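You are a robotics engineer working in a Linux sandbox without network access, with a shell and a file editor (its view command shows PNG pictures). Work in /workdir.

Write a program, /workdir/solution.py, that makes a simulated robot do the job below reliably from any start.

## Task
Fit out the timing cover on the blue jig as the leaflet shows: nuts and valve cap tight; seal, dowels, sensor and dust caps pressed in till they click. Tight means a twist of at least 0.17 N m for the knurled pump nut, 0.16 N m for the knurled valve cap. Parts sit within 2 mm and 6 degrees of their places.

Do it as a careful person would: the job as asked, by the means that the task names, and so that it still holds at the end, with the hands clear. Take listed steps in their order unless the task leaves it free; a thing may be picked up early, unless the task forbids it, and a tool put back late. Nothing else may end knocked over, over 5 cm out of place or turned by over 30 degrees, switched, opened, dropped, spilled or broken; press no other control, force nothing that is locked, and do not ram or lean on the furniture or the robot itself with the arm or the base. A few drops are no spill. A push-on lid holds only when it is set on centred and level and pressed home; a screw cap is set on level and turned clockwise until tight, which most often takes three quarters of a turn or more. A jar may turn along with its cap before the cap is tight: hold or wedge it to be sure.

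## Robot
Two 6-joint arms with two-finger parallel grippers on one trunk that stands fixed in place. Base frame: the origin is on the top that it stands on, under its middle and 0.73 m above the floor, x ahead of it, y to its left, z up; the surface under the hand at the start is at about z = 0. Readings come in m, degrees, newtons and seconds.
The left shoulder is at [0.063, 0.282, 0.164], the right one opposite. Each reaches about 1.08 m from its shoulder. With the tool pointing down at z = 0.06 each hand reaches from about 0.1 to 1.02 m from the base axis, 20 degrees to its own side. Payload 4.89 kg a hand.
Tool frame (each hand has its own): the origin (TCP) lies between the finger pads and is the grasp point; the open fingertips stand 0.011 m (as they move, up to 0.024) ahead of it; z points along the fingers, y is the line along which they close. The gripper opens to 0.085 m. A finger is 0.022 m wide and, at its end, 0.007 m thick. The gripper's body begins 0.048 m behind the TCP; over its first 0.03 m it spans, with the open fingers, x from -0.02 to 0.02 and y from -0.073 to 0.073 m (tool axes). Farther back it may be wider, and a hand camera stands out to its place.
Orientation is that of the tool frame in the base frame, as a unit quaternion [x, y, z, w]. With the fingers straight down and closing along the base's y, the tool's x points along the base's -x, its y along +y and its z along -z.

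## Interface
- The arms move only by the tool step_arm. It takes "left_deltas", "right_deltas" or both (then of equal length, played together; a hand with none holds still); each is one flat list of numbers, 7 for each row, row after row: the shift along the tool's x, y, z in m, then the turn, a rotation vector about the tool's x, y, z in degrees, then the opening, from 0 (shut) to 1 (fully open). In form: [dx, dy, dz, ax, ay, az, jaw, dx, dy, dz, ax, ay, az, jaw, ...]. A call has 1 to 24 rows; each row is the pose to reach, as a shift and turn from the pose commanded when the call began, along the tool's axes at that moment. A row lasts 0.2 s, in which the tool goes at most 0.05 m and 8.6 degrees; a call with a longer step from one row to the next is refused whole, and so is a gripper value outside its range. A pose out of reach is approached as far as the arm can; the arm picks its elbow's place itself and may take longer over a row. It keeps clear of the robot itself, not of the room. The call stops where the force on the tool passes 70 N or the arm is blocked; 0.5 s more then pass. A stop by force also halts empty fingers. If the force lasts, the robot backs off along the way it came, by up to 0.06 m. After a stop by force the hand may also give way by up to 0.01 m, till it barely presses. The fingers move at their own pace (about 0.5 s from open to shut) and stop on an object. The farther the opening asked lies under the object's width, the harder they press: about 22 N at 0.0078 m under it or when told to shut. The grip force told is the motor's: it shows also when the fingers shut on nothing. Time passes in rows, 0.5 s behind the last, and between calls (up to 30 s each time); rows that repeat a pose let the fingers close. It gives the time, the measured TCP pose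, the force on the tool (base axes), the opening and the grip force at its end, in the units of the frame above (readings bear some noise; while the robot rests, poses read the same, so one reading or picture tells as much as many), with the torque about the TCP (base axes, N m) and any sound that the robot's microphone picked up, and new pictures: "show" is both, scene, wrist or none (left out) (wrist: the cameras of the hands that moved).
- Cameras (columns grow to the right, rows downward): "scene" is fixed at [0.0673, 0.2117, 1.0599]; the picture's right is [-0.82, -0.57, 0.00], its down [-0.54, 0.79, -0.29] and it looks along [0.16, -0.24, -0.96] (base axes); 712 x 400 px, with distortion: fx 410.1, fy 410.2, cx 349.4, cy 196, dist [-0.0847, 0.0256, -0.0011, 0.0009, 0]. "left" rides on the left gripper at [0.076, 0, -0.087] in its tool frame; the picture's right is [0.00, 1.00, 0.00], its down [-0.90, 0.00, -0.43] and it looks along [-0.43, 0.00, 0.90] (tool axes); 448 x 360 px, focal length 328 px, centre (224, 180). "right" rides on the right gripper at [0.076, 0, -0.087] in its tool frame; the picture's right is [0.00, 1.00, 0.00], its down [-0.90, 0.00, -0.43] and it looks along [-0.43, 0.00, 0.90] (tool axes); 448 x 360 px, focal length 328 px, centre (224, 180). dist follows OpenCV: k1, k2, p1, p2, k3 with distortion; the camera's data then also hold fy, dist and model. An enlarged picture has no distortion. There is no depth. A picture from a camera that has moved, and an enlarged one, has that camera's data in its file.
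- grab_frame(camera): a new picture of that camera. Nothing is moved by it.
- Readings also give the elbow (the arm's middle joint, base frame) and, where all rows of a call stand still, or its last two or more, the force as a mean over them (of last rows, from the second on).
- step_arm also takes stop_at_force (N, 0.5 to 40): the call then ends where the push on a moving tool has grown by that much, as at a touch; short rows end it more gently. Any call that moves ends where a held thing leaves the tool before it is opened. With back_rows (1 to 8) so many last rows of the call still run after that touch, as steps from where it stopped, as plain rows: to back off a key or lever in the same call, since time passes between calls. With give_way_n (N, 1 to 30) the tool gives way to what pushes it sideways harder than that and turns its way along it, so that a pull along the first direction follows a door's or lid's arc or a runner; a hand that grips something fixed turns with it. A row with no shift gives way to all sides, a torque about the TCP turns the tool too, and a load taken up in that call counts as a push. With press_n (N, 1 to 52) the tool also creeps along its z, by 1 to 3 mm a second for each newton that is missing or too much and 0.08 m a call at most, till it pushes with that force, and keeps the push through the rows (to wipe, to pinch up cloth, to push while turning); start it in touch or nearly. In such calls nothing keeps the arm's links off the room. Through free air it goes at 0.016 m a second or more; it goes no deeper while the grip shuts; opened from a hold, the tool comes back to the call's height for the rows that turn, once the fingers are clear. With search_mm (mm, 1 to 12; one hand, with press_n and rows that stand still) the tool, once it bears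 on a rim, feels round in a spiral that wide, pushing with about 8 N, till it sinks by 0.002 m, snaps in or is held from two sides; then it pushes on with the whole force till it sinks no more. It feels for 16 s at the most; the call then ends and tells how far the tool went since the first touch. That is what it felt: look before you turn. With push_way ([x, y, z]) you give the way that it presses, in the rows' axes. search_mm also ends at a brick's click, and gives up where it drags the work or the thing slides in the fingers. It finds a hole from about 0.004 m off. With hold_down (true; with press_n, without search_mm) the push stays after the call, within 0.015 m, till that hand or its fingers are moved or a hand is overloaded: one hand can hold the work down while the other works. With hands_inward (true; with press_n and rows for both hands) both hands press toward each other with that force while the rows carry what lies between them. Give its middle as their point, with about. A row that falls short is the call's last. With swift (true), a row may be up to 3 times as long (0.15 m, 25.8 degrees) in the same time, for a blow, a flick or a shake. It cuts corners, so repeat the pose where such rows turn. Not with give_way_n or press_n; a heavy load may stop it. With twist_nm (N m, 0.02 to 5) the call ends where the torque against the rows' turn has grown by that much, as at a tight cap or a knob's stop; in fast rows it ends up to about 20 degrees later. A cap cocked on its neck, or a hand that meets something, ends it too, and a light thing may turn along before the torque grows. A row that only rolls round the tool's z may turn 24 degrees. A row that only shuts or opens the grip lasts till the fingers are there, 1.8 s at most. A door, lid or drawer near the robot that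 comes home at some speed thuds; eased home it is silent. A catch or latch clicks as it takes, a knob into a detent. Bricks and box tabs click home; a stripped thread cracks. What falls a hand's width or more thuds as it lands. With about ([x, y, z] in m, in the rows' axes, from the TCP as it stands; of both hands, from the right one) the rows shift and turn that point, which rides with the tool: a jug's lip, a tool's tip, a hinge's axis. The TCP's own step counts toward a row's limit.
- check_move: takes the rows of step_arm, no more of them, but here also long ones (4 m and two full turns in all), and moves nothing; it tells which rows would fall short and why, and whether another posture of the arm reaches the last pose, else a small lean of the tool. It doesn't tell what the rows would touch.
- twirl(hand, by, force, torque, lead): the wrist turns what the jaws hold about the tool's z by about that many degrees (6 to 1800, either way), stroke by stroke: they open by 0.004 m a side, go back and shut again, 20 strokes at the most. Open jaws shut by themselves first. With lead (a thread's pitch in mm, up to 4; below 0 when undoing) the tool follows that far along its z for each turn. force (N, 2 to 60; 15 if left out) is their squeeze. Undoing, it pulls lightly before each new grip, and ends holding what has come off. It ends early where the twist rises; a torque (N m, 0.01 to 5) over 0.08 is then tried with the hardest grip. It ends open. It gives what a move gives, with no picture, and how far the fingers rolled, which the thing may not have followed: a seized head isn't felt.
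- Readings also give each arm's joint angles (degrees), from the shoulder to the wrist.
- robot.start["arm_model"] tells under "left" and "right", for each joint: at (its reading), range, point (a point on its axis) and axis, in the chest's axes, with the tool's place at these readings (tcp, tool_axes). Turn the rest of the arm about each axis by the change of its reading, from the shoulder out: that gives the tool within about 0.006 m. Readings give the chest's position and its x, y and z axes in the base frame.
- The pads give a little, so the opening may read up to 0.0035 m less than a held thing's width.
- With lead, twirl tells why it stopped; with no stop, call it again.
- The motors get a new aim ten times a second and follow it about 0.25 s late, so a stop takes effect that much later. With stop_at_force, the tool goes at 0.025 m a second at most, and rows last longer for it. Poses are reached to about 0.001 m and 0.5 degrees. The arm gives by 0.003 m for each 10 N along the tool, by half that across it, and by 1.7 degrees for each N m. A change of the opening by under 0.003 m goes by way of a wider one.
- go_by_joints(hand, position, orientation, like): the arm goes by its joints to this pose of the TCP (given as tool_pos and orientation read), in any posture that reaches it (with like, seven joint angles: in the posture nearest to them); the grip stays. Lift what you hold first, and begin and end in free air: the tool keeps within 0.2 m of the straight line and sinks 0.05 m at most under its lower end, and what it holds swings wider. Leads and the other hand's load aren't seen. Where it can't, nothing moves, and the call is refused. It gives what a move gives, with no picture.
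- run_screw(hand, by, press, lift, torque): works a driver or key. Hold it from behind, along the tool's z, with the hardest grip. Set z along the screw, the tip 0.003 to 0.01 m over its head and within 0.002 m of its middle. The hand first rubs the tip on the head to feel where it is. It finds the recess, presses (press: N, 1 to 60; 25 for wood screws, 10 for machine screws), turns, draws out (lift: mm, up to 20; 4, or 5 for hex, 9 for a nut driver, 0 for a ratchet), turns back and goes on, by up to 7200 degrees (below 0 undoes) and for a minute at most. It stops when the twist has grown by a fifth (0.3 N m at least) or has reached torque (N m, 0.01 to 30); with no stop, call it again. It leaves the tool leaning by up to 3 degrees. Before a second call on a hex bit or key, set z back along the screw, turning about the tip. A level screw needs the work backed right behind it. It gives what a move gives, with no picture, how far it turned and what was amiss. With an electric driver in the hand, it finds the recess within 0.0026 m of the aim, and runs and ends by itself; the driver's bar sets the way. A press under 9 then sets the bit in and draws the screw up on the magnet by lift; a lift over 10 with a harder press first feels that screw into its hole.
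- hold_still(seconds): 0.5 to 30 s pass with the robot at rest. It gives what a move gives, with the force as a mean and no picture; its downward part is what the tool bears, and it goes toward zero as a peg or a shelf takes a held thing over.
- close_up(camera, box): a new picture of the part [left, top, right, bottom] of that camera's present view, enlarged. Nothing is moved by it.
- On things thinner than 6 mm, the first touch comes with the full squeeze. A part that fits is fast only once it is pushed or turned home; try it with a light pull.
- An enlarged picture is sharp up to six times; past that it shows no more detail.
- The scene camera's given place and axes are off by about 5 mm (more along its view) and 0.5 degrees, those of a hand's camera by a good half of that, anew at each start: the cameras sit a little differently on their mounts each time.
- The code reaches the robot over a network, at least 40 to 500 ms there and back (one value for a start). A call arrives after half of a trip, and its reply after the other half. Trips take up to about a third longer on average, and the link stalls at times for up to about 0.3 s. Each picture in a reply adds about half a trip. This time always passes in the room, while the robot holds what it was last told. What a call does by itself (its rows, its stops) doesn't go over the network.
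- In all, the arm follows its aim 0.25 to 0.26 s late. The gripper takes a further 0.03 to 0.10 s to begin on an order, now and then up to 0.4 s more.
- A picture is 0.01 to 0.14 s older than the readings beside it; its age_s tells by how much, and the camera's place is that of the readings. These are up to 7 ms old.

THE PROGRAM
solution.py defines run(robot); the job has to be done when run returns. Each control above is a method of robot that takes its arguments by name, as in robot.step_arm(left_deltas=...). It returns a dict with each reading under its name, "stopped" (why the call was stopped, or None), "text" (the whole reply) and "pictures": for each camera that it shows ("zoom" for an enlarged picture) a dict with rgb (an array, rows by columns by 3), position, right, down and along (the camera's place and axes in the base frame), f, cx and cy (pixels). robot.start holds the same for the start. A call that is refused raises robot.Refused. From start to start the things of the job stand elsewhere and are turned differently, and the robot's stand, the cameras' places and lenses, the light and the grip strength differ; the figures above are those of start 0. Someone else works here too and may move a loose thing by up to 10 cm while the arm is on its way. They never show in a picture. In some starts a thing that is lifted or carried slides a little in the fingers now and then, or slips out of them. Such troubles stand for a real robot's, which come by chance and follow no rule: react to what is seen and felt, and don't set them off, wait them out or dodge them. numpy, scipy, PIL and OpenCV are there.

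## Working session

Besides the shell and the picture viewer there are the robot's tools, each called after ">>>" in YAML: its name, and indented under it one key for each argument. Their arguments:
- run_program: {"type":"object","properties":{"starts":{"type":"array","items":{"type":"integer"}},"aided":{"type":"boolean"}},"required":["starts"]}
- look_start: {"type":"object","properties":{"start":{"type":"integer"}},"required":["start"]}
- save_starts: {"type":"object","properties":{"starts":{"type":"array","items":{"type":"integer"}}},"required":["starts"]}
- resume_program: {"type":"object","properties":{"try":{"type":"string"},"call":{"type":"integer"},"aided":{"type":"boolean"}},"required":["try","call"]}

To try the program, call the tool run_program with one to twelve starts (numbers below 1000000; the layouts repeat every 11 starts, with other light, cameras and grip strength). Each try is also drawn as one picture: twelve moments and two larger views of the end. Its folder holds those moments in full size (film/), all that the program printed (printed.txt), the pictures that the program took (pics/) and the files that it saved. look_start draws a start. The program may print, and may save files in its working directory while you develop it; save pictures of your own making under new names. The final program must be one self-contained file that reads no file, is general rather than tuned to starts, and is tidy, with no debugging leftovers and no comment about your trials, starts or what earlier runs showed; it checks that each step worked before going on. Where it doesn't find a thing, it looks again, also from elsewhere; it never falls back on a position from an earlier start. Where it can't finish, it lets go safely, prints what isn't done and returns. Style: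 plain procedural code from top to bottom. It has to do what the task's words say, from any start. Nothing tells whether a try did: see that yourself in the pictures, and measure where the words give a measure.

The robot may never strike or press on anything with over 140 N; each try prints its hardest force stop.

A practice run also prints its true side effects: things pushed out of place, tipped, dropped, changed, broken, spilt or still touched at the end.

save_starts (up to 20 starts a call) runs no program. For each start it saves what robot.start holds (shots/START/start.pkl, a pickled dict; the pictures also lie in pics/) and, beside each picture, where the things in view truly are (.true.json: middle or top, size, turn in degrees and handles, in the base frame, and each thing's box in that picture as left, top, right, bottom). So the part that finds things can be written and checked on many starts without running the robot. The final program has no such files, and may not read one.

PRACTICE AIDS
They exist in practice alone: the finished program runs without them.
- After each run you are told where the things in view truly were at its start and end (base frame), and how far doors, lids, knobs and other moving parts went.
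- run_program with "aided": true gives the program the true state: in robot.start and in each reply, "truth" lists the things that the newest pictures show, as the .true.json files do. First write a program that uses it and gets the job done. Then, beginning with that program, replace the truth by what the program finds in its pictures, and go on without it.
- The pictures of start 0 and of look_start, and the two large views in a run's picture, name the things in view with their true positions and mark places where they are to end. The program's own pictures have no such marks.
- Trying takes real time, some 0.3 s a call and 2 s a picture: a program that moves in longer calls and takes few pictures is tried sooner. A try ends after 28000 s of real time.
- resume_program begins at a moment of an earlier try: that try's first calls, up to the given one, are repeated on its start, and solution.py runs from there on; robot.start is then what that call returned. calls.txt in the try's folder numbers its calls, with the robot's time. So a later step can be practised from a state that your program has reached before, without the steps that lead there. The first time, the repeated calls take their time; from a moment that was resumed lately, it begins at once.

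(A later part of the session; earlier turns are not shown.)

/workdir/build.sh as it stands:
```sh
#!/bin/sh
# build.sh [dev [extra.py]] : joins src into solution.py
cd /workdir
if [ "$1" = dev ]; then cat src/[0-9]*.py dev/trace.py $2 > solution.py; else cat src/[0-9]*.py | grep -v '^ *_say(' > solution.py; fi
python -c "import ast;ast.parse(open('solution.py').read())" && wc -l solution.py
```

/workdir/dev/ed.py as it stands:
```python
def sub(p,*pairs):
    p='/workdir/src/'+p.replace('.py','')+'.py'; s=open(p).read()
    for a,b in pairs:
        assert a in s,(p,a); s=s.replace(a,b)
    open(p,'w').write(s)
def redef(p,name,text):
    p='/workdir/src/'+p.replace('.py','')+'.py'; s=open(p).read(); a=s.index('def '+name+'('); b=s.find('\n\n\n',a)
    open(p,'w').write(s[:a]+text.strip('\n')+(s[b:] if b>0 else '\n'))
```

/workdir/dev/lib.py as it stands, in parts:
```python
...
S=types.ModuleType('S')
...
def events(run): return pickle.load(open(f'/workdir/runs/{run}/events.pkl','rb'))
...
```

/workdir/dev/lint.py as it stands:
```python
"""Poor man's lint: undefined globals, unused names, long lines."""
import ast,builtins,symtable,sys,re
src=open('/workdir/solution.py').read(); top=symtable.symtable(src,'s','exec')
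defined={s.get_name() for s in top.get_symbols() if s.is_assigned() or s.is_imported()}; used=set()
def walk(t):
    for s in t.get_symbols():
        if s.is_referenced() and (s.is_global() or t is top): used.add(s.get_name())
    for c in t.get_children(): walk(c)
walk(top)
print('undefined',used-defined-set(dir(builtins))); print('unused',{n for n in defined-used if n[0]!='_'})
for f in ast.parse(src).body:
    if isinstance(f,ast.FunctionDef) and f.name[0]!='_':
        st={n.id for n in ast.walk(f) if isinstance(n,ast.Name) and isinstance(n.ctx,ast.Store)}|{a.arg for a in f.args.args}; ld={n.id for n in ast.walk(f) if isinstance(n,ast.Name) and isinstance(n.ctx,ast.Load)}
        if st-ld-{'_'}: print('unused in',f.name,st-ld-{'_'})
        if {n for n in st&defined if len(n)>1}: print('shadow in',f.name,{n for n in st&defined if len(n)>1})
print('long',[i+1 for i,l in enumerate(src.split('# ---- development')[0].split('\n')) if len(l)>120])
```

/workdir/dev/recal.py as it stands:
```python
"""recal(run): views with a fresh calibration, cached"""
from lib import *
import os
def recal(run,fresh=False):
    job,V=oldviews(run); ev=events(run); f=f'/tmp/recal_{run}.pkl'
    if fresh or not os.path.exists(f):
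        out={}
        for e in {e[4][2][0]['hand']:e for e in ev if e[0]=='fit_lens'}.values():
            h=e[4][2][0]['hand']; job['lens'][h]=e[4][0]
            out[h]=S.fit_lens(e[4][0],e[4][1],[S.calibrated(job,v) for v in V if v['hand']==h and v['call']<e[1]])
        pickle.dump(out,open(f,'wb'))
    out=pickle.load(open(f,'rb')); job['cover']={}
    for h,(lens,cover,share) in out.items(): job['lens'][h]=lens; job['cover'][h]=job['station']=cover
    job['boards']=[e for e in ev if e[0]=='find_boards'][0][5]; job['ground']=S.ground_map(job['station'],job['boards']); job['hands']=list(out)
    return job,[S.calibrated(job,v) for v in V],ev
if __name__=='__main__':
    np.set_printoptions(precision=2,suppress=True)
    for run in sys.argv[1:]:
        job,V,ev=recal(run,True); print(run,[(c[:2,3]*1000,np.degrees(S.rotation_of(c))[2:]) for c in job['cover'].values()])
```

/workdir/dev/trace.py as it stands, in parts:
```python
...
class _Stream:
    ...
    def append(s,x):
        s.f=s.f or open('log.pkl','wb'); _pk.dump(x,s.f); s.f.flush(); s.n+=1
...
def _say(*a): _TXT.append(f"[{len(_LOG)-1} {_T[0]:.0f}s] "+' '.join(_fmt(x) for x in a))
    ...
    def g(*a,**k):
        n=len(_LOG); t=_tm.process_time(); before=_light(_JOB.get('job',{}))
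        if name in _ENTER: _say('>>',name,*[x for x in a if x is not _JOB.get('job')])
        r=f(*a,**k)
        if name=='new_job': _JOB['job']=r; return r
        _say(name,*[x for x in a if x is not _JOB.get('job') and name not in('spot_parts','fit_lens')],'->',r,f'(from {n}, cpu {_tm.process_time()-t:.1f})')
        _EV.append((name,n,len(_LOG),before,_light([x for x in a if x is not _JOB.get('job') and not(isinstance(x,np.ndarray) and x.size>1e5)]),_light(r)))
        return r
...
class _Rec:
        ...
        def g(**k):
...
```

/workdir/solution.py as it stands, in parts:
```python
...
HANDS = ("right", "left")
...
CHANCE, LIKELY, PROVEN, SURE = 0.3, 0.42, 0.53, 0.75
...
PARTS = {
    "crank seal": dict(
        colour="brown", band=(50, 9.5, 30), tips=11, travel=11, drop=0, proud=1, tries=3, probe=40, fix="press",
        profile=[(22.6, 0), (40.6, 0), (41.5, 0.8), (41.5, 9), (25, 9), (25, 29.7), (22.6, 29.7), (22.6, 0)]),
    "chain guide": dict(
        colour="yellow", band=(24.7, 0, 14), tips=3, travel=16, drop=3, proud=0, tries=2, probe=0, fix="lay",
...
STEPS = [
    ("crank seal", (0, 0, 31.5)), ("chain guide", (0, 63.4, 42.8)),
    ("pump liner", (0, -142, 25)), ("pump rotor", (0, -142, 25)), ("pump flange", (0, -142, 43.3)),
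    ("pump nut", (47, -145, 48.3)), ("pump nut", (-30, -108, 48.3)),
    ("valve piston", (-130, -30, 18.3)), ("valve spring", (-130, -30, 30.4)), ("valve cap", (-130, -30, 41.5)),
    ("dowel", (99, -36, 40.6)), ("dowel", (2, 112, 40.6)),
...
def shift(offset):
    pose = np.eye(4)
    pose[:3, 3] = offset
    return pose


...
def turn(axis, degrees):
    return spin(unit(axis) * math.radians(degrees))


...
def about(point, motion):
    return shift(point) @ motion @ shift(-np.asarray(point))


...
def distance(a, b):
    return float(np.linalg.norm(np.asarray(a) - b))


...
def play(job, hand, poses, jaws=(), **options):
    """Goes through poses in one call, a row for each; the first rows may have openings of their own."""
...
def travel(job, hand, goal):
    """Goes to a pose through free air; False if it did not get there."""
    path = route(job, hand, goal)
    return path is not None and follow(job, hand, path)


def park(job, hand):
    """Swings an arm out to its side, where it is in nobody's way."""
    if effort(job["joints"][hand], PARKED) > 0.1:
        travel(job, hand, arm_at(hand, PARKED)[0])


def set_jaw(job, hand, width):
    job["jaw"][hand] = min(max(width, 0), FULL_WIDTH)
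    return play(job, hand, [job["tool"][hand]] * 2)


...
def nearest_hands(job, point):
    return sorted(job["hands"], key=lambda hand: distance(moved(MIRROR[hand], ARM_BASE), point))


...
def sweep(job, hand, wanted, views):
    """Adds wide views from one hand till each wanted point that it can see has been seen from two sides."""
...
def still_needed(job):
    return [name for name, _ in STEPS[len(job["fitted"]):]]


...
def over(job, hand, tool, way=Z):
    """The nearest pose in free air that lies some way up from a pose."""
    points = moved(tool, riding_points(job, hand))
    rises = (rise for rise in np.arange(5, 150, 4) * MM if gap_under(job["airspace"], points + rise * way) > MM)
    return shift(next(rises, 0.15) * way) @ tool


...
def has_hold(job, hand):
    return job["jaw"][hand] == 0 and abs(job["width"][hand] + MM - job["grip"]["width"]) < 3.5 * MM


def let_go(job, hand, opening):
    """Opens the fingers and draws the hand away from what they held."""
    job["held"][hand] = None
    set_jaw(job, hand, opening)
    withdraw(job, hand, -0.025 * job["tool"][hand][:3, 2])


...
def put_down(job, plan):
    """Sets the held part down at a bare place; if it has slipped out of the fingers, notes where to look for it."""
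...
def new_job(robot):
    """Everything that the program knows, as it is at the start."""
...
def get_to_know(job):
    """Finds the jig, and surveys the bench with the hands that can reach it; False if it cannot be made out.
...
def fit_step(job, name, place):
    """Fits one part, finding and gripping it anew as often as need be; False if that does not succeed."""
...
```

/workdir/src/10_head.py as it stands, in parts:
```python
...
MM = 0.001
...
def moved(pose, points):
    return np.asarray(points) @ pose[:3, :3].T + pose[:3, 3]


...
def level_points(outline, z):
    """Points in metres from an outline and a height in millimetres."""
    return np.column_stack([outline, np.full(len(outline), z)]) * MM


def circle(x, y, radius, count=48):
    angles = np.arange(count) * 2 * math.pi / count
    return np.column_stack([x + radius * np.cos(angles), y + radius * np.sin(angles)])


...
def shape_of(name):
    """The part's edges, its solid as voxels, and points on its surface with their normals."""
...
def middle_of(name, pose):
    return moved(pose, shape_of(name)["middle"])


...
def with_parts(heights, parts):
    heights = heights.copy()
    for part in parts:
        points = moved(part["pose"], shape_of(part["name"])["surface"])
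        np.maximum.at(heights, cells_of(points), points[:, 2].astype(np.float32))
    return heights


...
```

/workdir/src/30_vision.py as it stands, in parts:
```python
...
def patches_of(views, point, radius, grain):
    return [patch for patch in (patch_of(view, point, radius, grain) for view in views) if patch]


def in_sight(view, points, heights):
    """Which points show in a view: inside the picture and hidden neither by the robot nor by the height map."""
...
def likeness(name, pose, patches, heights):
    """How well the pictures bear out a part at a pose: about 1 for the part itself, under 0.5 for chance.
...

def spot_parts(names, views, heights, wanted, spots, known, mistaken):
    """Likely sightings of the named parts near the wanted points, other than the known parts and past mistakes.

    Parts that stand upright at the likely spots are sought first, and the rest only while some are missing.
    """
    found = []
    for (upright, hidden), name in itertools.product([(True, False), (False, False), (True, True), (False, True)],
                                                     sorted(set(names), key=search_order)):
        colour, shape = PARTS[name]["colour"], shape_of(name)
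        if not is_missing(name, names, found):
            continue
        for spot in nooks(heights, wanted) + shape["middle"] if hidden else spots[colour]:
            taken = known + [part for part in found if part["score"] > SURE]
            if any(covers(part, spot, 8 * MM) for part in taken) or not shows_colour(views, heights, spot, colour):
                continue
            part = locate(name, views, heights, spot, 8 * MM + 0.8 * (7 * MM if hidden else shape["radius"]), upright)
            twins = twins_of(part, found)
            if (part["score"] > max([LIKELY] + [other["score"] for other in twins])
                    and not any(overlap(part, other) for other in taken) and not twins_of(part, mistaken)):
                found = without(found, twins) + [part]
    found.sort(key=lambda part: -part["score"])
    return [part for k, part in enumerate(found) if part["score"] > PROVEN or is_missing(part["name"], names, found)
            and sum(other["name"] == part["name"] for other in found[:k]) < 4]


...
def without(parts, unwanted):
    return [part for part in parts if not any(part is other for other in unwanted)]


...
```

>>> run_program:
  starts: [200,201,202,203,204,205,206,207,208,210]

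```text
start 200: the program ran to its end; ended at 1503 s after 739 calls; force stops 0; side effects: none; picture: runs/017_start200/film.png
truly, at the start (base frame, m): pump liner middle [0.483, -0.34, 0.022], turned -23.0 degrees; pump rotor middle [0.222, -0.238, 0.034], turned 103.0 degrees; pump flange middle [0.442, -0.56, 0.009], turned -5.0 degrees; chain guide middle [0.281, 0.335, 0.007], turned -139.0 degrees; valve piston middle [0.22, 0.009, 0.033], turned 45.0 degrees; valve spring middle [0.142, -0.152, 0.014], turned -16.0 degrees; crank seal middle [0.431, 0.086, 0.029], turned -124.0 degrees; knurled valve cap middle [0.172, -0.472, 0.013], turned -164.0 degrees; blued dowel middle [0.448, 0.34, 0.013], turned -88.0 degrees; blued dowel middle [0.513, 0.25, 0.013], turned -77.0 degrees; dust cap middle [0.106, 0.078, 0.011], turned 47.0 degrees; dust cap middle [0.124, -0.035, 0.011], turned -99.0 degrees; knurled pump nut middle [0.312, -0.433, 0.028], turned 178.0 degrees; knurled pump nut middle [0.368, -0.418, 0.028], turned -68.0 degrees; leaflet middle [0.637, -0.11, 0.133], turned -90.0 degrees; parts board middle [0.338, 0.2, 0.008], turned -90.0 degrees
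truly, at the end (base frame, m): pump rotor middle [0.349, -0.235, 0.047], turned 110.0 degrees; pump flange middle [0.358, -0.23, 0.052], turned -90.0 degrees; chain guide middle [0.349, -0.029, 0.05], turned -90.0 degrees; valve piston middle [0.219, -0.123, 0.039], turned 36.0 degrees; valve spring middle [0.22, -0.123, 0.044], turned -8.0 degrees; crank seal middle [0.349, -0.093, 0.046], turned -148.0 degrees; crank sensor middle [0.457, -0.071, 0.063], turned 43.0 degrees; knurled valve cap middle [0.219, -0.123, 0.054], turned -48.0 degrees; blued dowel middle [0.448, -0.129, 0.053], turned -143.0 degrees; blued dowel middle [0.351, 0.019, 0.053], turned -109.0 degrees; dust cap middle [0.401, -0.169, 0.053], turned 59.0 degrees; dust cap middle [0.247, -0.175, 0.053], turned -126.0 degrees; knurled pump nut middle [0.319, -0.201, 0.061], turned -137.0 degrees; knurled pump nut middle [0.396, -0.238, 0.061], turned -57.0 degrees; red air coupling middle [0.253, -0.77, 0.022], turned 90.0 degrees; part sensor middle [0.253, -0.725, 0.019], turned 90.0 degrees
The timing cover is fitted out.

start 201: the program ran to its end; ended at 1826 s after 817 calls; force stops 0; side effects: none; picture: runs/017_start201/film.png
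truly, at the start (base frame, m): pump liner middle [0.382, -0.465, 0.024], turned 77.0 degrees; pump rotor middle [0.466, -0.257, 0.034], turned -5.0 degrees; pump flange middle [0.28, -0.345, 0.024], turned -63.0 degrees; chain guide middle [0.24, 0.067, 0.021], turned 8.0 degrees; valve piston middle [0.149, -0.473, 0.021], turned -127.0 degrees; valve spring middle [0.154, -0.513, 0.014], turned -126.0 degrees; crank seal middle [0.534, 0.178, 0.015], turned 131.0 degrees; crank sensor middle [0.067, 0.169, 0.022], turned -11.0 degrees; knurled valve cap middle [0.555, -0.455, 0.017], turned -105.0 degrees; blued dowel middle [0.137, 0.119, 0.013], turned -22.0 degrees; blued dowel middle [0.35, 0.366, 0.013], turned 100.0 degrees; dust cap middle [0.105, -0.184, 0.011], turned 126.0 degrees; dust cap middle [0.298, 0.304, 0.011], turned -17.0 degrees; knurled pump nut middle [0.412, -0.32, 0.012], turned -180.0 degrees; knurled pump nut middle [0.399, -0.531, 0.013], turned -178.0 degrees; nylon finger pad middle [0.398, -0.69, 0.026], turned 90.0 degrees
truly, at the end (base frame, m): chain guide middle [0.349, -0.029, 0.05], turned -90.0 degrees; crank seal middle [0.349, -0.093, 0.046], turned 93.0 degrees; knurled valve cap middle [0.219, -0.123, 0.054], turned -9.0 degrees; blued dowel middle [0.351, 0.019, 0.053], turned -11.0 degrees; blued dowel middle [0.448, -0.129, 0.053], turned 42.0 degrees; dust cap middle [0.247, -0.175, 0.054], turned -81.0 degrees; knurled pump nut middle [0.396, -0.238, 0.061], turned -126.0 degrees; red air coupling middle [0.253, -0.77, 0.022], turned 90.0 degrees; part sensor middle [0.253, -0.725, 0.019], turned 90.0 degrees; blue air coupling middle [0.253, -0.68, 0.022], turned 90.0 degrees; centring ring middle [0.323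, -0.685, 0.021], turned 90.0 degrees; nylon finger pad middle [0.398, -0.76, 0.026], turned 90.0 degrees; parts board middle [0.338, -0.725, 0.008], turned -90.0 degrees; nylon finger pad middle [0.398, -0.69, 0.026], turned 90.0 degrees; gripper body middle [0.228, -0.98, 0.032], turned -90.0 degrees
The timing cover is fitted out.

start 202: the program ran to its end; ended at 1802 s after 802 calls; force stops 0; side effects: none; picture: runs/017_start202/film.png
truly, at the start (base frame, m): pump liner middle [0.347, -0.412, 0.024], turned 9.0 degrees; pump rotor middle [0.496, -0.538, 0.022], turned -141.0 degrees; pump flange middle [0.238, -0.292, 0.021], turned 101.0 degrees; chain guide middle [0.334, 0.153, 0.022], turned 128.0 degrees; valve piston middle [0.528, -0.436, 0.021], turned 180.0 degrees; valve spring middle [0.232, -0.144, 0.031], turned 33.0 degrees; crank seal middle [0.43, 0.322, 0.015], turned -112.0 degrees; knurled valve cap middle [0.338, -0.566, 0.013], turned -19.0 degrees; blued dowel middle [0.296, 0.322, 0.013], turned -51.0 degrees; blued dowel middle [0.319, 0.372, 0.013], turned -11.0 degrees; dust cap middle [0.474, 0.103, 0.01], turned -36.0 degrees; knurled pump nut middle [0.164, -0.491, 0.013], turned 137.0 degrees; knurled pump nut middle [0.166, -0.369, 0.013], turned -126.0 degrees; leaflet middle [0.637, -0.11, 0.133], turned -90.0 degrees
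truly, at the end (base frame, m): pump flange middle [0.357, -0.229, 0.052], turned -90.0 degrees; chain guide middle [0.349, -0.03, 0.05], turned -90.0 degrees; valve spring middle [0.218, -0.124, 0.044], turned 36.0 degrees; crank sensor middle [0.457, -0.071, 0.063], turned 100.0 degrees; knurled valve cap middle [0.219, -0.123, 0.054], turned 177.0 degrees; blued dowel middle [0.448, -0.129, 0.053], turned -106.0 degrees; dust cap middle [0.247, -0.175, 0.053], turned 169.0 degrees; knurled pump nut middle [0.319, -0.201, 0.061], turned -68.0 degrees; red air coupling middle [0.253, -0.77, 0.022], turned 90.0 degrees; part sensor middle [0.253, -0.725, 0.019], turned 90.0 degrees; blue air coupling middle [0.253, -0.68, 0.022], turned 90.0 degrees; centring ring middle [0.323, -0.685, 0.021], turned 90.0 degrees; nylon finger pad middle [0.398, -0.76, 0.026], turned 90.0 degrees; parts board middle [0.338, -0.725, 0.008], turned -90.0 degrees; nylon finger pad middle [0.398, -0.69, 0.026], turned 90.0 degrees; gripper body middle [0.228, -0.98, 0.032], turned -90.0 degrees
The timing cover is fitted out.

start 203: the program ran to its end; ended at 1792 s after 823 calls; force stops 0; side effects: none; picture: runs/017_start203/film.png
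truly, at the start (base frame, m): pump liner middle [0.47, -0.29, 0.021], turned 96.0 degrees; pump rotor middle [0.331, -0.53, 0.028], turned 180.0 degrees; pump flange middle [0.184, -0.515, 0.02], turned -174.0 degrees; chain guide middle [0.186, 0.009, 0.019], turned -104.0 degrees; valve piston middle [0.371, -0.413, 0.036], turned 83.0 degrees; valve spring middle [0.298, -0.466, 0.029], turned -26.0 degrees; crank seal middle [0.388, 0.33, 0.015], turned 4.0 degrees; crank sensor middle [0.161, -0.071, 0.022], turned 46.0 degrees; knurled valve cap middle [0.487, -0.174, 0.025], turned -174.0 degrees; blued dowel middle [0.556, 0.14, 0.013], turned -163.0 degrees; blued dowel middle [0.154, 0.078, 0.013], turned -153.0 degrees; dust cap middle [0.298, 0.313, 0.011], turned -111.0 degrees; dust cap middle [0.043, 0.087, 0.011], turned -166.0 degrees; knurled pump nut middle [0.266, -0.548, 0.013], turned -59.0 degrees; knurled pump nut middle [0.497, -0.505, 0.013], turned 43.0 degrees; nylon finger pad middle [0.398, -0.69, 0.026], turned 90.0 degrees
truly, at the end (base frame, m): pump rotor middle [0.349, -0.235, 0.047], turned -90.0 degrees; pump flange middle [0.357, -0.23, 0.052], turned -90.0 degrees; chain guide middle [0.349, -0.03, 0.05], turned -90.0 degrees; crank seal middle [0.349, -0.093, 0.046], turned -52.0 degrees; crank sensor middle [0.457, -0.071, 0.063], turned 16.0 degrees; knurled valve cap middle [0.219, -0.123, 0.054], turned -117.0 degrees; dust cap middle [0.401, -0.169, 0.053], turned -167.0 degrees; dust cap middle [0.247, -0.175, 0.053], turned -153.0 degrees; knurled pump nut middle [0.396, -0.238, 0.061], turned 113.0 degrees; knurled pump nut middle [0.319, -0.201, 0.061], turned -163.0 degrees; red air coupling middle [0.253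, -0.77, 0.022], turned 90.0 degrees; part sensor middle [0.253, -0.725, 0.019], turned 90.0 degrees; blue air coupling middle [0.253, -0.68, 0.022], turned 90.0 degrees; centring ring middle [0.323, -0.685, 0.021], turned 90.0 degrees; nylon finger pad middle [0.398, -0.76, 0.026], turned 90.0 degrees; parts board middle [0.338, -0.725, 0.008], turned -90.0 degrees
The timing cover is fitted out.

start 204: the program ran to its end; ended at 1500 s after 733 calls; force stops 0; side effects: none; picture: runs/017_start204/film.png
truly, at the start (base frame, m): pump liner middle [0.198, -0.251, 0.02], turned -142.0 degrees; pump rotor middle [0.315, -0.31, 0.037], turned 126.0 degrees; pump flange middle [0.435, -0.244, 0.024], turned -4.0 degrees; chain guide middle [0.272, 0.441, 0.007], turned -38.0 degrees; valve piston middle [0.331, -0.22, 0.021], turned -143.0 degrees; crank seal middle [0.25, 0.161, 0.027], turned -163.0 degrees; blued dowel middle [0.529, 0.272, 0.013], turned 7.0 degrees; blued dowel middle [0.519, 0.236, 0.013], turned -87.0 degrees; dust cap middle [0.521, 0.337, 0.011], turned -149.0 degrees; knurled pump nut middle [0.313, -0.419, 0.013], turned -37.0 degrees; knurled pump nut middle [0.386, -0.442, 0.013], turned -63.0 degrees; leaflet middle [0.637, -0.01, 0.133], turned -90.0 degrees; parts board middle [0.338, 0.3, 0.008], turned -90.0 degrees
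truly, at the end (base frame, m): chain guide middle [0.349, 0.07, 0.05], turned -90.0 degrees; crank seal middle [0.349, 0.007, 0.046], turned -176.0 degrees; knurled valve cap middle [0.219, -0.023, 0.054], turned 114.0 degrees; blued dowel middle [0.351, 0.119, 0.053], turned -15.0 degrees; dust cap middle [0.247, -0.075, 0.053], turned 149.0 degrees; red air coupling middle [0.253, -0.67, 0.022], turned 90.0 degrees; gripper body middle [0.228, -0.88, 0.032], turned -90.0 degrees; nylon finger pad middle [0.398, -0.66, 0.026], turned 90.0 degrees; parts board middle [0.338, -0.625, 0.008], turned -90.0 degrees; centring ring middle [0.323, -0.585, 0.021], turned 90.0 degrees; nylon finger pad middle [0.398, -0.59, 0.026], turned 90.0 degrees; leaflet middle [0.587, -0.88, 0.133], turned -90.0 degrees
The timing cover is fitted out.

start 205: the program ran to its end; ended at 1750 s after 727 calls; force stops 0; side effects: none; picture: runs/017_start205/film.png
truly, at the start (base frame, m): pump liner middle [0.494, -0.131, 0.021], turned -179.0 degrees; pump rotor middle [0.462, -0.22, 0.034], turned -123.0 degrees; pump flange middle [0.313, -0.332, 0.024], turned 89.0 degrees; chain guide middle [0.476, 0.121, 0.021], turned 162.0 degrees; valve piston middle [0.36, -0.052, 0.033], turned 41.0 degrees; valve spring middle [0.496, -0.403, 0.014], turned 57.0 degrees; crank seal middle [0.281, 0.384, 0.015], turned 102.0 degrees; crank sensor middle [0.167, 0.251, 0.022], turned -47.0 degrees; knurled valve cap middle [0.177, -0.264, 0.018], turned -15.0 degrees; blued dowel middle [0.36, 0.345, 0.013], turned 10.0 degrees; blued dowel middle [0.486, 0.334, 0.013], turned -164.0 degrees; dust cap middle [0.16, 0.048, 0.011], turned -59.0 degrees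; dust cap middle [0.127, -0.081, 0.011], turned -34.0 degrees; knurled pump nut middle [0.41, -0.398, 0.028], turned -62.0 degrees; leaflet middle [0.637, -0.06, 0.133], turned -90.0 degrees; parts board middle [0.368, 0.221, 0.008], turned -87.0 degrees
truly, at the end (base frame, m): pump rotor middle [0.349, -0.185, 0.047], turned -129.0 degrees; pump flange middle [0.357, -0.18, 0.052], turned -90.0 degrees; chain guide middle [0.349, 0.02, 0.05], turned -90.0 degrees; valve piston middle [0.219, -0.073, 0.039], turned 12.0 degrees; crank seal middle [0.349, -0.043, 0.046], turned 12.0 degrees; crank sensor middle [0.457, -0.021, 0.063], turned -105.0 degrees; knurled valve cap middle [0.219, -0.073, 0.054], turned 27.0 degrees; blued dowel middle [0.351, 0.069, 0.053], turned -34.0 degrees; blued dowel middle [0.448, -0.079, 0.053], turned 149.0 degrees; dust cap middle [0.247, -0.125, 0.053], turned -56.0 degrees; dust cap middle [0.401, -0.119, 0.054], turned -65.0 degrees; knurled pump nut middle [0.319, -0.151, 0.061], turned 117.0 degrees; knurled pump nut middle [0.396, -0.188, 0.061], turned -49.0 degrees; red air coupling middle [0.253, -0.72, 0.022], turned 90.0 degrees; part sensor middle [0.253, -0.675, 0.019], turned 90.0 degrees; nylon finger pad middle [0.398, -0.71, 0.026], turned 90.0 degrees
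The timing cover is fitted out.

start 206: the program ran to its end; ended at 1433 s after 718 calls; force stops 0; side effects: none; picture: runs/017_start206/film.png
truly, at the start (base frame, m): pump liner middle [0.409, -0.44, 0.009], turned 43.0 degrees; pump rotor middle [0.448, -0.188, 0.034], turned -113.0 degrees; pump flange middle [0.288, -0.269, 0.024], turned -35.0 degrees; valve piston middle [0.496, -0.115, 0.033], turned -38.0 degrees; valve spring middle [0.515, -0.356, 0.014], turned -91.0 degrees; crank seal middle [0.412, 0.259, 0.03], turned 165.0 degrees; crank sensor middle [0.196, 0.472, 0.022], turned -34.0 degrees; knurled valve cap middle [0.161, -0.264, 0.013], turned -152.0 degrees; blued dowel middle [0.506, 0.271, 0.013], turned 51.0 degrees; dust cap middle [0.151, 0.102, 0.011], turned 119.0 degrees; knurled pump nut middle [0.213, -0.168, 0.025], turned -3.0 degrees; leaflet middle [0.637, -0.01, 0.133], turned -90.0 degrees; parts board middle [0.338, -0.32, 0.008], turned -90.0 degrees; parts board middle [0.338, 0.3, 0.008], turned -90.0 degrees
truly, at the end (base frame, m): pump flange middle [0.358, -0.13, 0.052], turned -90.0 degrees; chain guide middle [0.349, 0.07, 0.05], turned -90.0 degrees; crank seal middle [0.349, 0.007, 0.046], turned 125.0 degrees; crank sensor middle [0.457, 0.029, 0.063], turned -151.0 degrees; knurled valve cap middle [0.219, -0.023, 0.054], turned 34.0 degrees; dust cap middle [0.247, -0.075, 0.053], turned 97.0 degrees; dust cap middle [0.401, -0.069, 0.054], turned 131.0 degrees; knurled pump nut middle [0.396, -0.138, 0.061], turned 119.0 degrees; knurled pump nut middle [0.319, -0.101, 0.061], turned 0.0 degrees; red air coupling middle [0.253, -0.67, 0.022], turned 90.0 degrees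; gripper body middle [0.228, -0.88, 0.032], turned -90.0 degrees; nylon finger pad middle [0.398, -0.66, 0.026], turned 90.0 degrees; parts board middle [0.338, -0.625, 0.008], turned -90.0 degrees; leaflet middle [0.587, -0.88, 0.133], turned -90.0 degrees
The timing cover is fitted out.

start 207: the program ran to its end; ended at 1614 s after 708 calls; force stops 0; side effects: none; picture: runs/017_start207/film.png
truly, at the start (base frame, m): pump liner middle [0.457, -0.047, 0.021], turned 23.0 degrees; pump rotor middle [0.236, -0.264, 0.022], turned -46.0 degrees; pump flange middle [0.413, -0.183, 0.024], turned 78.0 degrees; chain guide middle [0.464, 0.274, 0.02], turned 137.0 degrees; valve spring middle [0.288, -0.197, 0.029], turned 151.0 degrees; crank seal middle [0.443, 0.45, 0.03], turned 25.0 degrees; knurled valve cap middle [0.141, -0.131, 0.013], turned 171.0 degrees; blued dowel middle [0.331, 0.502, 0.013], turned -58.0 degrees; blued dowel middle [0.107, 0.085, 0.013], turned 137.0 degrees; dust cap middle [0.093, 0.143, 0.011], turned -45.0 degrees; dust cap middle [0.134, -0.041, 0.011], turned 150.0 degrees; knurled pump nut middle [0.209, -0.007, 0.025], turned 102.0 degrees; knurled pump nut middle [0.438, -0.358, 0.013], turned 29.0 degrees; leaflet middle [0.637, 0.09, 0.133], turned -90.0 degrees; parts board middle [0.35, 0.394, 0.008], turned -92.0 degrees; parts board middle [0.4, -0.257, 0.008], turned -94.0 degrees
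truly, at the end (base frame, m): pump flange middle [0.358, -0.03, 0.052], turned -91.0 degrees; valve piston middle [0.219, 0.077, 0.039], turned 133.0 degrees; knurled valve cap middle [0.219, 0.077, 0.054], turned -174.0 degrees; blued dowel middle [0.448, 0.071, 0.053], turned 169.0 degrees; dust cap middle [0.401, 0.031, 0.053], turned -16.0 degrees; dust cap middle [0.247, 0.025, 0.053], turned 141.0 degrees; knurled pump nut middle [0.396, -0.038, 0.061], turned 66.0 degrees; knurled pump nut middle [0.319, -0.001, 0.061], turned 170.0 degrees; gripper body middle [0.228, -0.78, 0.032], turned -90.0 degrees; red air coupling middle [0.253, -0.57, 0.022], turned 90.0 degrees; nylon finger pad middle [0.398, -0.56, 0.026], turned 90.0 degrees; part sensor middle [0.253, -0.525, 0.019], turned 90.0 degrees; leaflet middle [0.587, -0.78, 0.133], turned -90.0 degrees; parts board middle [0.338, -0.525, 0.008], turned -90.0 degrees
The timing cover is fitted out.

start 208: the program ran to its end; ended at 1747 s after 714 calls; force stops 0; side effects: none; picture: runs/017_start208/film.png
truly, at the start (base frame, m): pump liner middle [0.516, -0.48, 0.009], turned -170.0 degrees; pump rotor middle [0.501, -0.381, 0.022], turned -91.0 degrees; pump flange middle [0.327, -0.36, 0.024], turned -15.0 degrees; chain guide middle [0.154, 0.101, 0.007], turned -80.0 degrees; valve piston middle [0.492, -0.157, 0.033], turned 124.0 degrees; valve spring middle [0.262, -0.531, 0.014], turned -95.0 degrees; crank seal middle [0.284, 0.309, 0.024], turned 154.0 degrees; blued dowel middle [0.517, 0.258, 0.013], turned 104.0 degrees; blued dowel middle [0.482, 0.333, 0.013], turned -131.0 degrees; dust cap middle [0.353, 0.103, 0.011], turned 172.0 degrees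; dust cap middle [0.542, 0.143, 0.011], turned -117.0 degrees; knurled pump nut middle [0.248, -0.455, 0.028], turned 64.0 degrees; leaflet middle [0.637, -0.11, 0.133], turned -90.0 degrees; parts board middle [0.338, 0.2, 0.008], turned -90.0 degrees
truly, at the end (base frame, m): pump flange middle [0.358, -0.23, 0.052], turned -90.0 degrees; crank sensor middle [0.457, -0.071, 0.063], turned 93.0 degrees; knurled valve cap middle [0.219, -0.123, 0.054], turned 32.0 degrees; blued dowel middle [0.448, -0.129, 0.053], turned -178.0 degrees; dust cap middle [0.247, -0.175, 0.053], turned 139.0 degrees; dust cap middle [0.401, -0.169, 0.053], turned -148.0 degrees; knurled pump nut middle [0.396, -0.238, 0.061], turned -63.0 degrees; red air coupling middle [0.253, -0.77, 0.022], turned 90.0 degrees; part sensor middle [0.253, -0.725, 0.019], turned 90.0 degrees; blue air coupling middle [0.253, -0.68, 0.022], turned 90.0 degrees; centring ring middle [0.323, -0.685, 0.021], turned 90.0 degrees; nylon finger pad middle [0.398, -0.76, 0.026], turned 90.0 degrees; parts board middle [0.338, -0.725, 0.008], turned -90.0 degrees; nylon finger pad middle [0.398, -0.69, 0.026], turned 90.0 degrees; gripper body middle [0.228, -0.98, 0.032], turned -90.0 degrees
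The timing cover is fitted out.

start 210: the program ran to its end; ended at 1860 s after 759 calls; force stops 0; side effects: none; picture: runs/017_start210/film.png
truly, at the start (base frame, m): pump liner middle [0.466, 0.287, 0.018], turned 171.0 degrees; pump flange middle [0.357, 0.246, 0.024], turned -23.0 degrees; chain guide middle [0.195, 0.613, 0.019], turned -31.0 degrees; valve piston middle [0.176, 0.164, 0.021], turned 120.0 degrees; crank seal middle [0.441, 0.877, 0.03], turned 154.0 degrees; crank sensor middle [0.346, 0.967, 0.022], turned 13.0 degrees; knurled valve cap middle [0.516, 0.136, 0.013], turned -157.0 degrees; blued dowel middle [0.066, 0.675, 0.013], turned 27.0 degrees; blued dowel middle [0.081, 0.619, 0.013], turned -45.0 degrees; dust cap middle [0.564, 0.816, 0.011], turned 82.0 degrees; dust cap middle [0.109, 0.83, 0.011], turned 175.0 degrees; knurled pump nut middle [0.146, 0.243, 0.013], turned 14.0 degrees; knurled pump nut middle [0.408, 0.052, 0.013], turned 102.0 degrees; nylon finger pad middle [0.398, -0.09, 0.026], turned 90.0 degrees; parts board middle [0.338, 0.8, 0.008], turned -90.0 degrees; nylon finger pad middle [0.398, -0.16, 0.026], turned 90.0 degrees
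truly, at the end (base frame, m): pump rotor middle [0.349, 0.365, 0.047], turned 29.0 degrees; pump flange middle [0.358, 0.37, 0.052], turned -90.0 degrees; chain guide middle [0.349, 0.57, 0.05], turned -90.0 degrees; crank seal middle [0.349, 0.507, 0.046], turned 135.0 degrees; crank sensor middle [0.457, 0.529, 0.063], turned -32.0 degrees; knurled valve cap middle [0.219, 0.477, 0.054], turned 6.0 degrees; blued dowel middle [0.448, 0.471, 0.053], turned -67.0 degrees; blued dowel middle [0.351, 0.619, 0.053], turned -68.0 degrees; dust cap middle [0.401, 0.431, 0.053], turned 59.0 degrees; dust cap middle [0.247, 0.425, 0.053], turned 168.0 degrees; knurled pump nut middle [0.319, 0.399, 0.061], turned 56.0 degrees; knurled pump nut middle [0.396, 0.362, 0.061], turned 114.0 degrees; parts board middle [0.338, 0.8, 0.008], turned -90.0 degrees; parts board middle [0.338, -0.635, 0.008], turned -90.0 degrees
The timing cover is fitted out.
```

```bash
cd /workdir; ls runs/017_start200 runs/017_start200/film; ls runs/017_start200/pics | tail -3; sed -n 1,3p runs/017_start200/calls.txt | cut -c1-250; sed -n 140,146p runs/017_start200/calls.txt | cut -c1-250; python -c "
from PIL import Image
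print(Image.open('runs/017_start200/film.png').size)"
```

```text
runs/017_start200:
calls.txt
film
film.png
pics
printed.txt
solution.py

runs/017_start200/film:
00_0s.png
01_32s.png
02_86s.png
03_156s.png
04_248s.png
05_345s.png
06_531s.png
07_742s.png
08_919s.png
09_1086s.png
10_1346s.png
11_1503s.png
776_zoom.png
784_zoom.json
784_zoom.png
1 0.2 s check_move
2 2.6 s step_arm
3 2.8 s check_move
140 191.2 s step_arm
141 191.5 s check_move
142 192.5 s step_arm
143 194.1 s step_arm
144 197.3 s step_arm
145 199.1 s step_arm
146 200.7 s step_arm
(1280, 1000)
```

View /workdir/runs/017_start204/film.png

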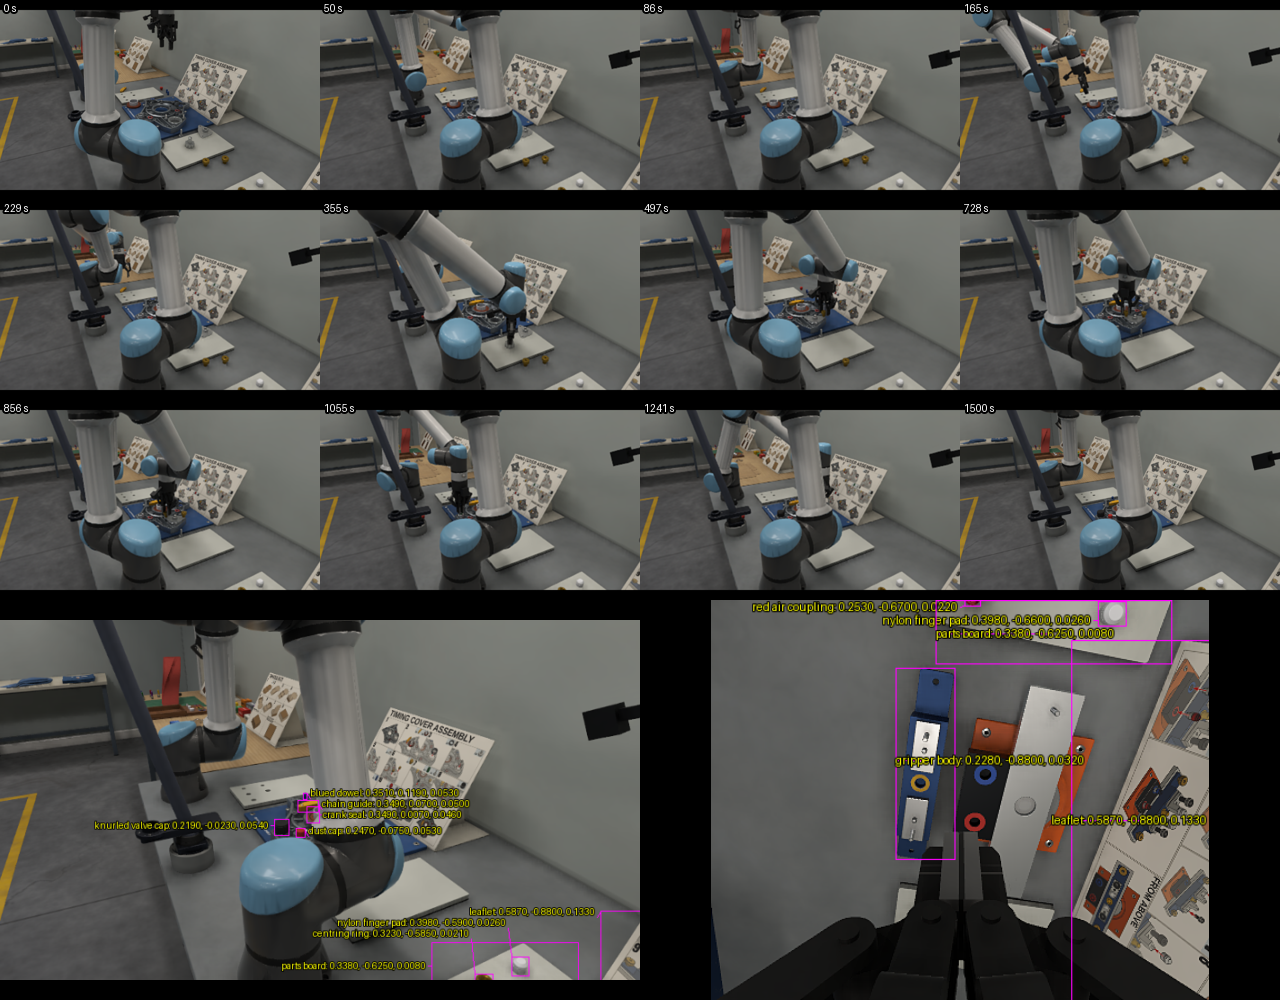

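```bash
cd /workdir && for r in runs/017*; do echo -n "$(basename $r) late frames: "; awk '$1>135 && /grab_frame/' $r/calls.txt | awk '{printf "%s ",$1}'; echo " close_ups $(grep -c close_up $r/calls.txt)"; done; cd dev; cat > w9.py <<'E'
"""likeness of fitted parts in late wide views"""
from recal import *
for run in sys.argv[1:]:
    ev=events(run); es=[e for e in ev if e[0]=='spot_parts' and len(e[3]['fitted'])>6]
    if not es: continue
    job,V,ev=recal(run)
    for e in es[-2:]:
        last=max(x[2] for x in ev if x[0]=='install' and x[2]<=e[1]); views=[v for v in V if last<=v['call']<e[1] and not v['zoom']]; F=[p for p in e[3]['fitted'] if p['pose'][1,3]<1.2]; out=[]
        for p in F:
            H=S.with_parts(job['ground'],S.without(F,[p])); m=S.middle_of(p['name'],p['pose']); R=S.shape_of(p['name'])['radius']
            top=S.moved(p['pose'],S.shape_of(p['name'])['height']*S.Z)
            vs=[v for v in views if S.in_sight(v,top+S.level_points(S.circle(0,0,R/MM,6),0),H).all()][:2]
            if vs: out.append(f"{p['name'].split()[-1]} {S.likeness(p['name'],p['pose'],S.patches_of(vs,m,R+.02,R/25),H):.2f}")
        print(run,e[1],len(views),' '.join(out),flush=True)
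E
python w9.py $(ls ../runs | grep -E "^01[23]") 2>&1 | tail -12 > /tmp/o1 & python w9.py $(ls ../runs | grep -E "^014" | grep -v 63) 2>&1 | tail -12; wait; cat /tmp/o1
```

```text
017_start200 late frames: 227 230 233 237  close_ups 72
017_start201 late frames:  close_ups 81
017_start202 late frames:  close_ups 77
017_start203 late frames:  close_ups 71
017_start204 late frames: 478 481 484  close_ups 68
017_start205 late frames:  close_ups 66
017_start206 late frames:  close_ups 66
017_start207 late frames:  close_ups 66
017_start208 late frames: 473 476 479  close_ups 70
017_start210 late frames:  close_ups 70
014_start47 1235 66 seal 0.90 guide 0.82 liner -0.12 rotor 0.26 nut 0.88 nut 0.91
014_start47 1315 91 seal 0.90 guide 0.82 liner -0.12 rotor 0.26 nut 0.88 nut 0.91
014_start49 916 25 seal 0.91 guide 1.00 liner -0.19 rotor 0.33 nut 0.82 nut 0.89
014_start49 992 49 seal 0.91 guide 0.97 liner -0.19 rotor 0.30 nut 0.82 nut 0.89
014_start53 509 27 seal 0.97 guide 0.94 liner -0.18 rotor 0.30 nut 0.69 nut 0.91
013_start43 593 3 seal 0.97 nut 0.90
013_start43 624 12 seal 0.96 guide 0.95 liner -0.18 rotor 0.27 nut 0.90 nut 0.84
```

```bash
cd /workdir/dev && python - <<'E'
from ed import *
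sub('55_handling',('''    """Opens the fingers and draws the hand away from what they held."""
''','''    """Opens the fingers and draws the hand away from what they held."""
    if job["held"][hand] and not has_hold(job, hand):
        print(f"The {job['held'][hand]['name']} slipped out of the fingers.")
'''))
redef('60_job','run','''def out_of_place(job):
    """Takes a last look at the fitted parts that no later one covers; gives the names of those that it misses."""
    fitted, views, names = job["fitted"], [], []
    tops = [moved(part["pose"], level_points(circle(0, 0, 15, 10), shape_of(part["name"])["height"] / MM))
            for part in fitted]
    if tops:
        sweep(job, nearest_hands(job, job["station"][:3, 3])[0], np.vstack(tops), views)
    for k, part in enumerate(fitted):
        name, pose, radius = part["name"], part["pose"], shape_of(part["name"])["radius"]
        if not any(distance(pose[:2, 3], later["pose"][:2, 3]) < 5 * MM for later in fitted[k + 1:]):
            heights = with_parts(job["ground"], without(fitted, [part]))
            patches = patches_of(views, middle_of(name, pose), radius + 20 * MM, radius / 25)
            if not any(likeness(name, pose, [patch], heights) > LIKELY for patch in patches):
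                names.append(name)
    return names


def run(robot):
    job = new_job(robot)
    if get_to_know(job):
        for name, place in STEPS:
            if not fit_step(job, name, place):
                break
    undone = out_of_place(job) + still_needed(job)
    for hand in HANDS:
        park(job, hand)
    print("Not done: " + ", ".join(undone) if undone else "The timing cover is fitted out.")
''')
sub('60_job',('''            if not any(likeness''','''            _say("note last", name.split()[-1], np.round([likeness(name, pose, [patch], heights) for patch in patches], 2).tolist().__repr__())
            if not any(likeness'''))
E
cat > x6.py <<'E'

# practice only: lets each part fall once and then insists on an unusual grip, to exercise the recovery
def _dev(robot):
    global pick_up,plans_for,grips_of
    rng=np.random.default_rng(int(np.asarray(robot.start['pictures']['scene']['rgb']).sum()))
    chosen=[STEPS[k] for k in (1,2,3,4,7)+tuple(sorted(rng.choice((8,10,12,13),2,replace=False)))]
    STEPS[:]=chosen+[s for s in STEPS if s not in chosen]
    real,done,force,plans,grips=pick_up,{'pump liner','pump flange'},set(),plans_for,grips_of
    def plans_for(job,part,place):
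        global grips_of
        name=part['name']
        if name in force and place and part['pose'][2,2]<.5:
            force.discard(name); kind=rng.choice(['rights','spare','ends'] if name=='valve piston' else ['rights','rights','spare'] if name=='pump rotor' else ['ends'])
            w={'rights':PARTS[name]['band'][0],'spare':PARTS[name].get('spare',[0])[0],'ends':shape_of(name)['height']*1000}[kind]
            some=[g for g in grips(name) if g['seats'] and abs(g['pitch'])<20 or abs(g['width']*1000-w)<.01 and g['tilt'] and (kind!='rights' or g['tilt']<56)]
            grips_of=lambda n:some
            try: out=plans(job,part,place)
            finally: grips_of=grips
            _say('note force',kind)
            if out: return out
        return plans(job,part,place)
    def pick_up(job,part,plan):
        ok=real(job,part,plan); name,hand=part['name'],plan['hand']
        if ok and name not in done and 'seat' in plan['puts'][0]:
            done.add(name); force.add(name); at=job['tool'][hand]
            for _ in range(16):
                a=rng.uniform(0,6.3); axis=(np.cos(a),np.sin(a),0); t=rng.uniform(30,45)
                if name=='chain guide': axis=at[:3,0]*rng.choice((-1,1)); t=rng.uniform(62,80)
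                if name=='pump rotor': t=rng.uniform(55,70)
                if travel(job,hand,over(job,hand,about(at[:3,3],turn(Z,rng.uniform(-90,90)*(_>2))@turn(axis,t))@at)): break
            set_jaw(job,hand,plan['grip']['width']+.025); play(job,hand,[job['tool'][hand]]*3)
            if name=='chain guide': play(job,hand,[job['tool'][hand]@shift((0,0,-.05))]*3,swift=True)
            set_jaw(job,hand,0); _say('DROPPED',name,job['tool'][hand]); put_down(job,plan); return False
        return ok
    job=new_job(robot)
    if get_to_know(job):
        for step in chosen: fit_step(job,*step)
    job['fitted']=[p for p in job['fitted'] if p['pose'][1,3]<1.2]; print('missed',out_of_place(job))
    for hand in HANDS: park(job,hand)
_LIMIT=2100
E
cd ..; ./build.sh && python dev/lint.py && ./build.sh dev dev/x6.py && python -c "import ast;ast.parse(open('solution.py').read())"
```

```text
2113 solution.py
undefined set()
unused {'run'}
shadow in edges_of {'run'}
shadow in joints_for {'run'}
long []
2232 solution.py
```

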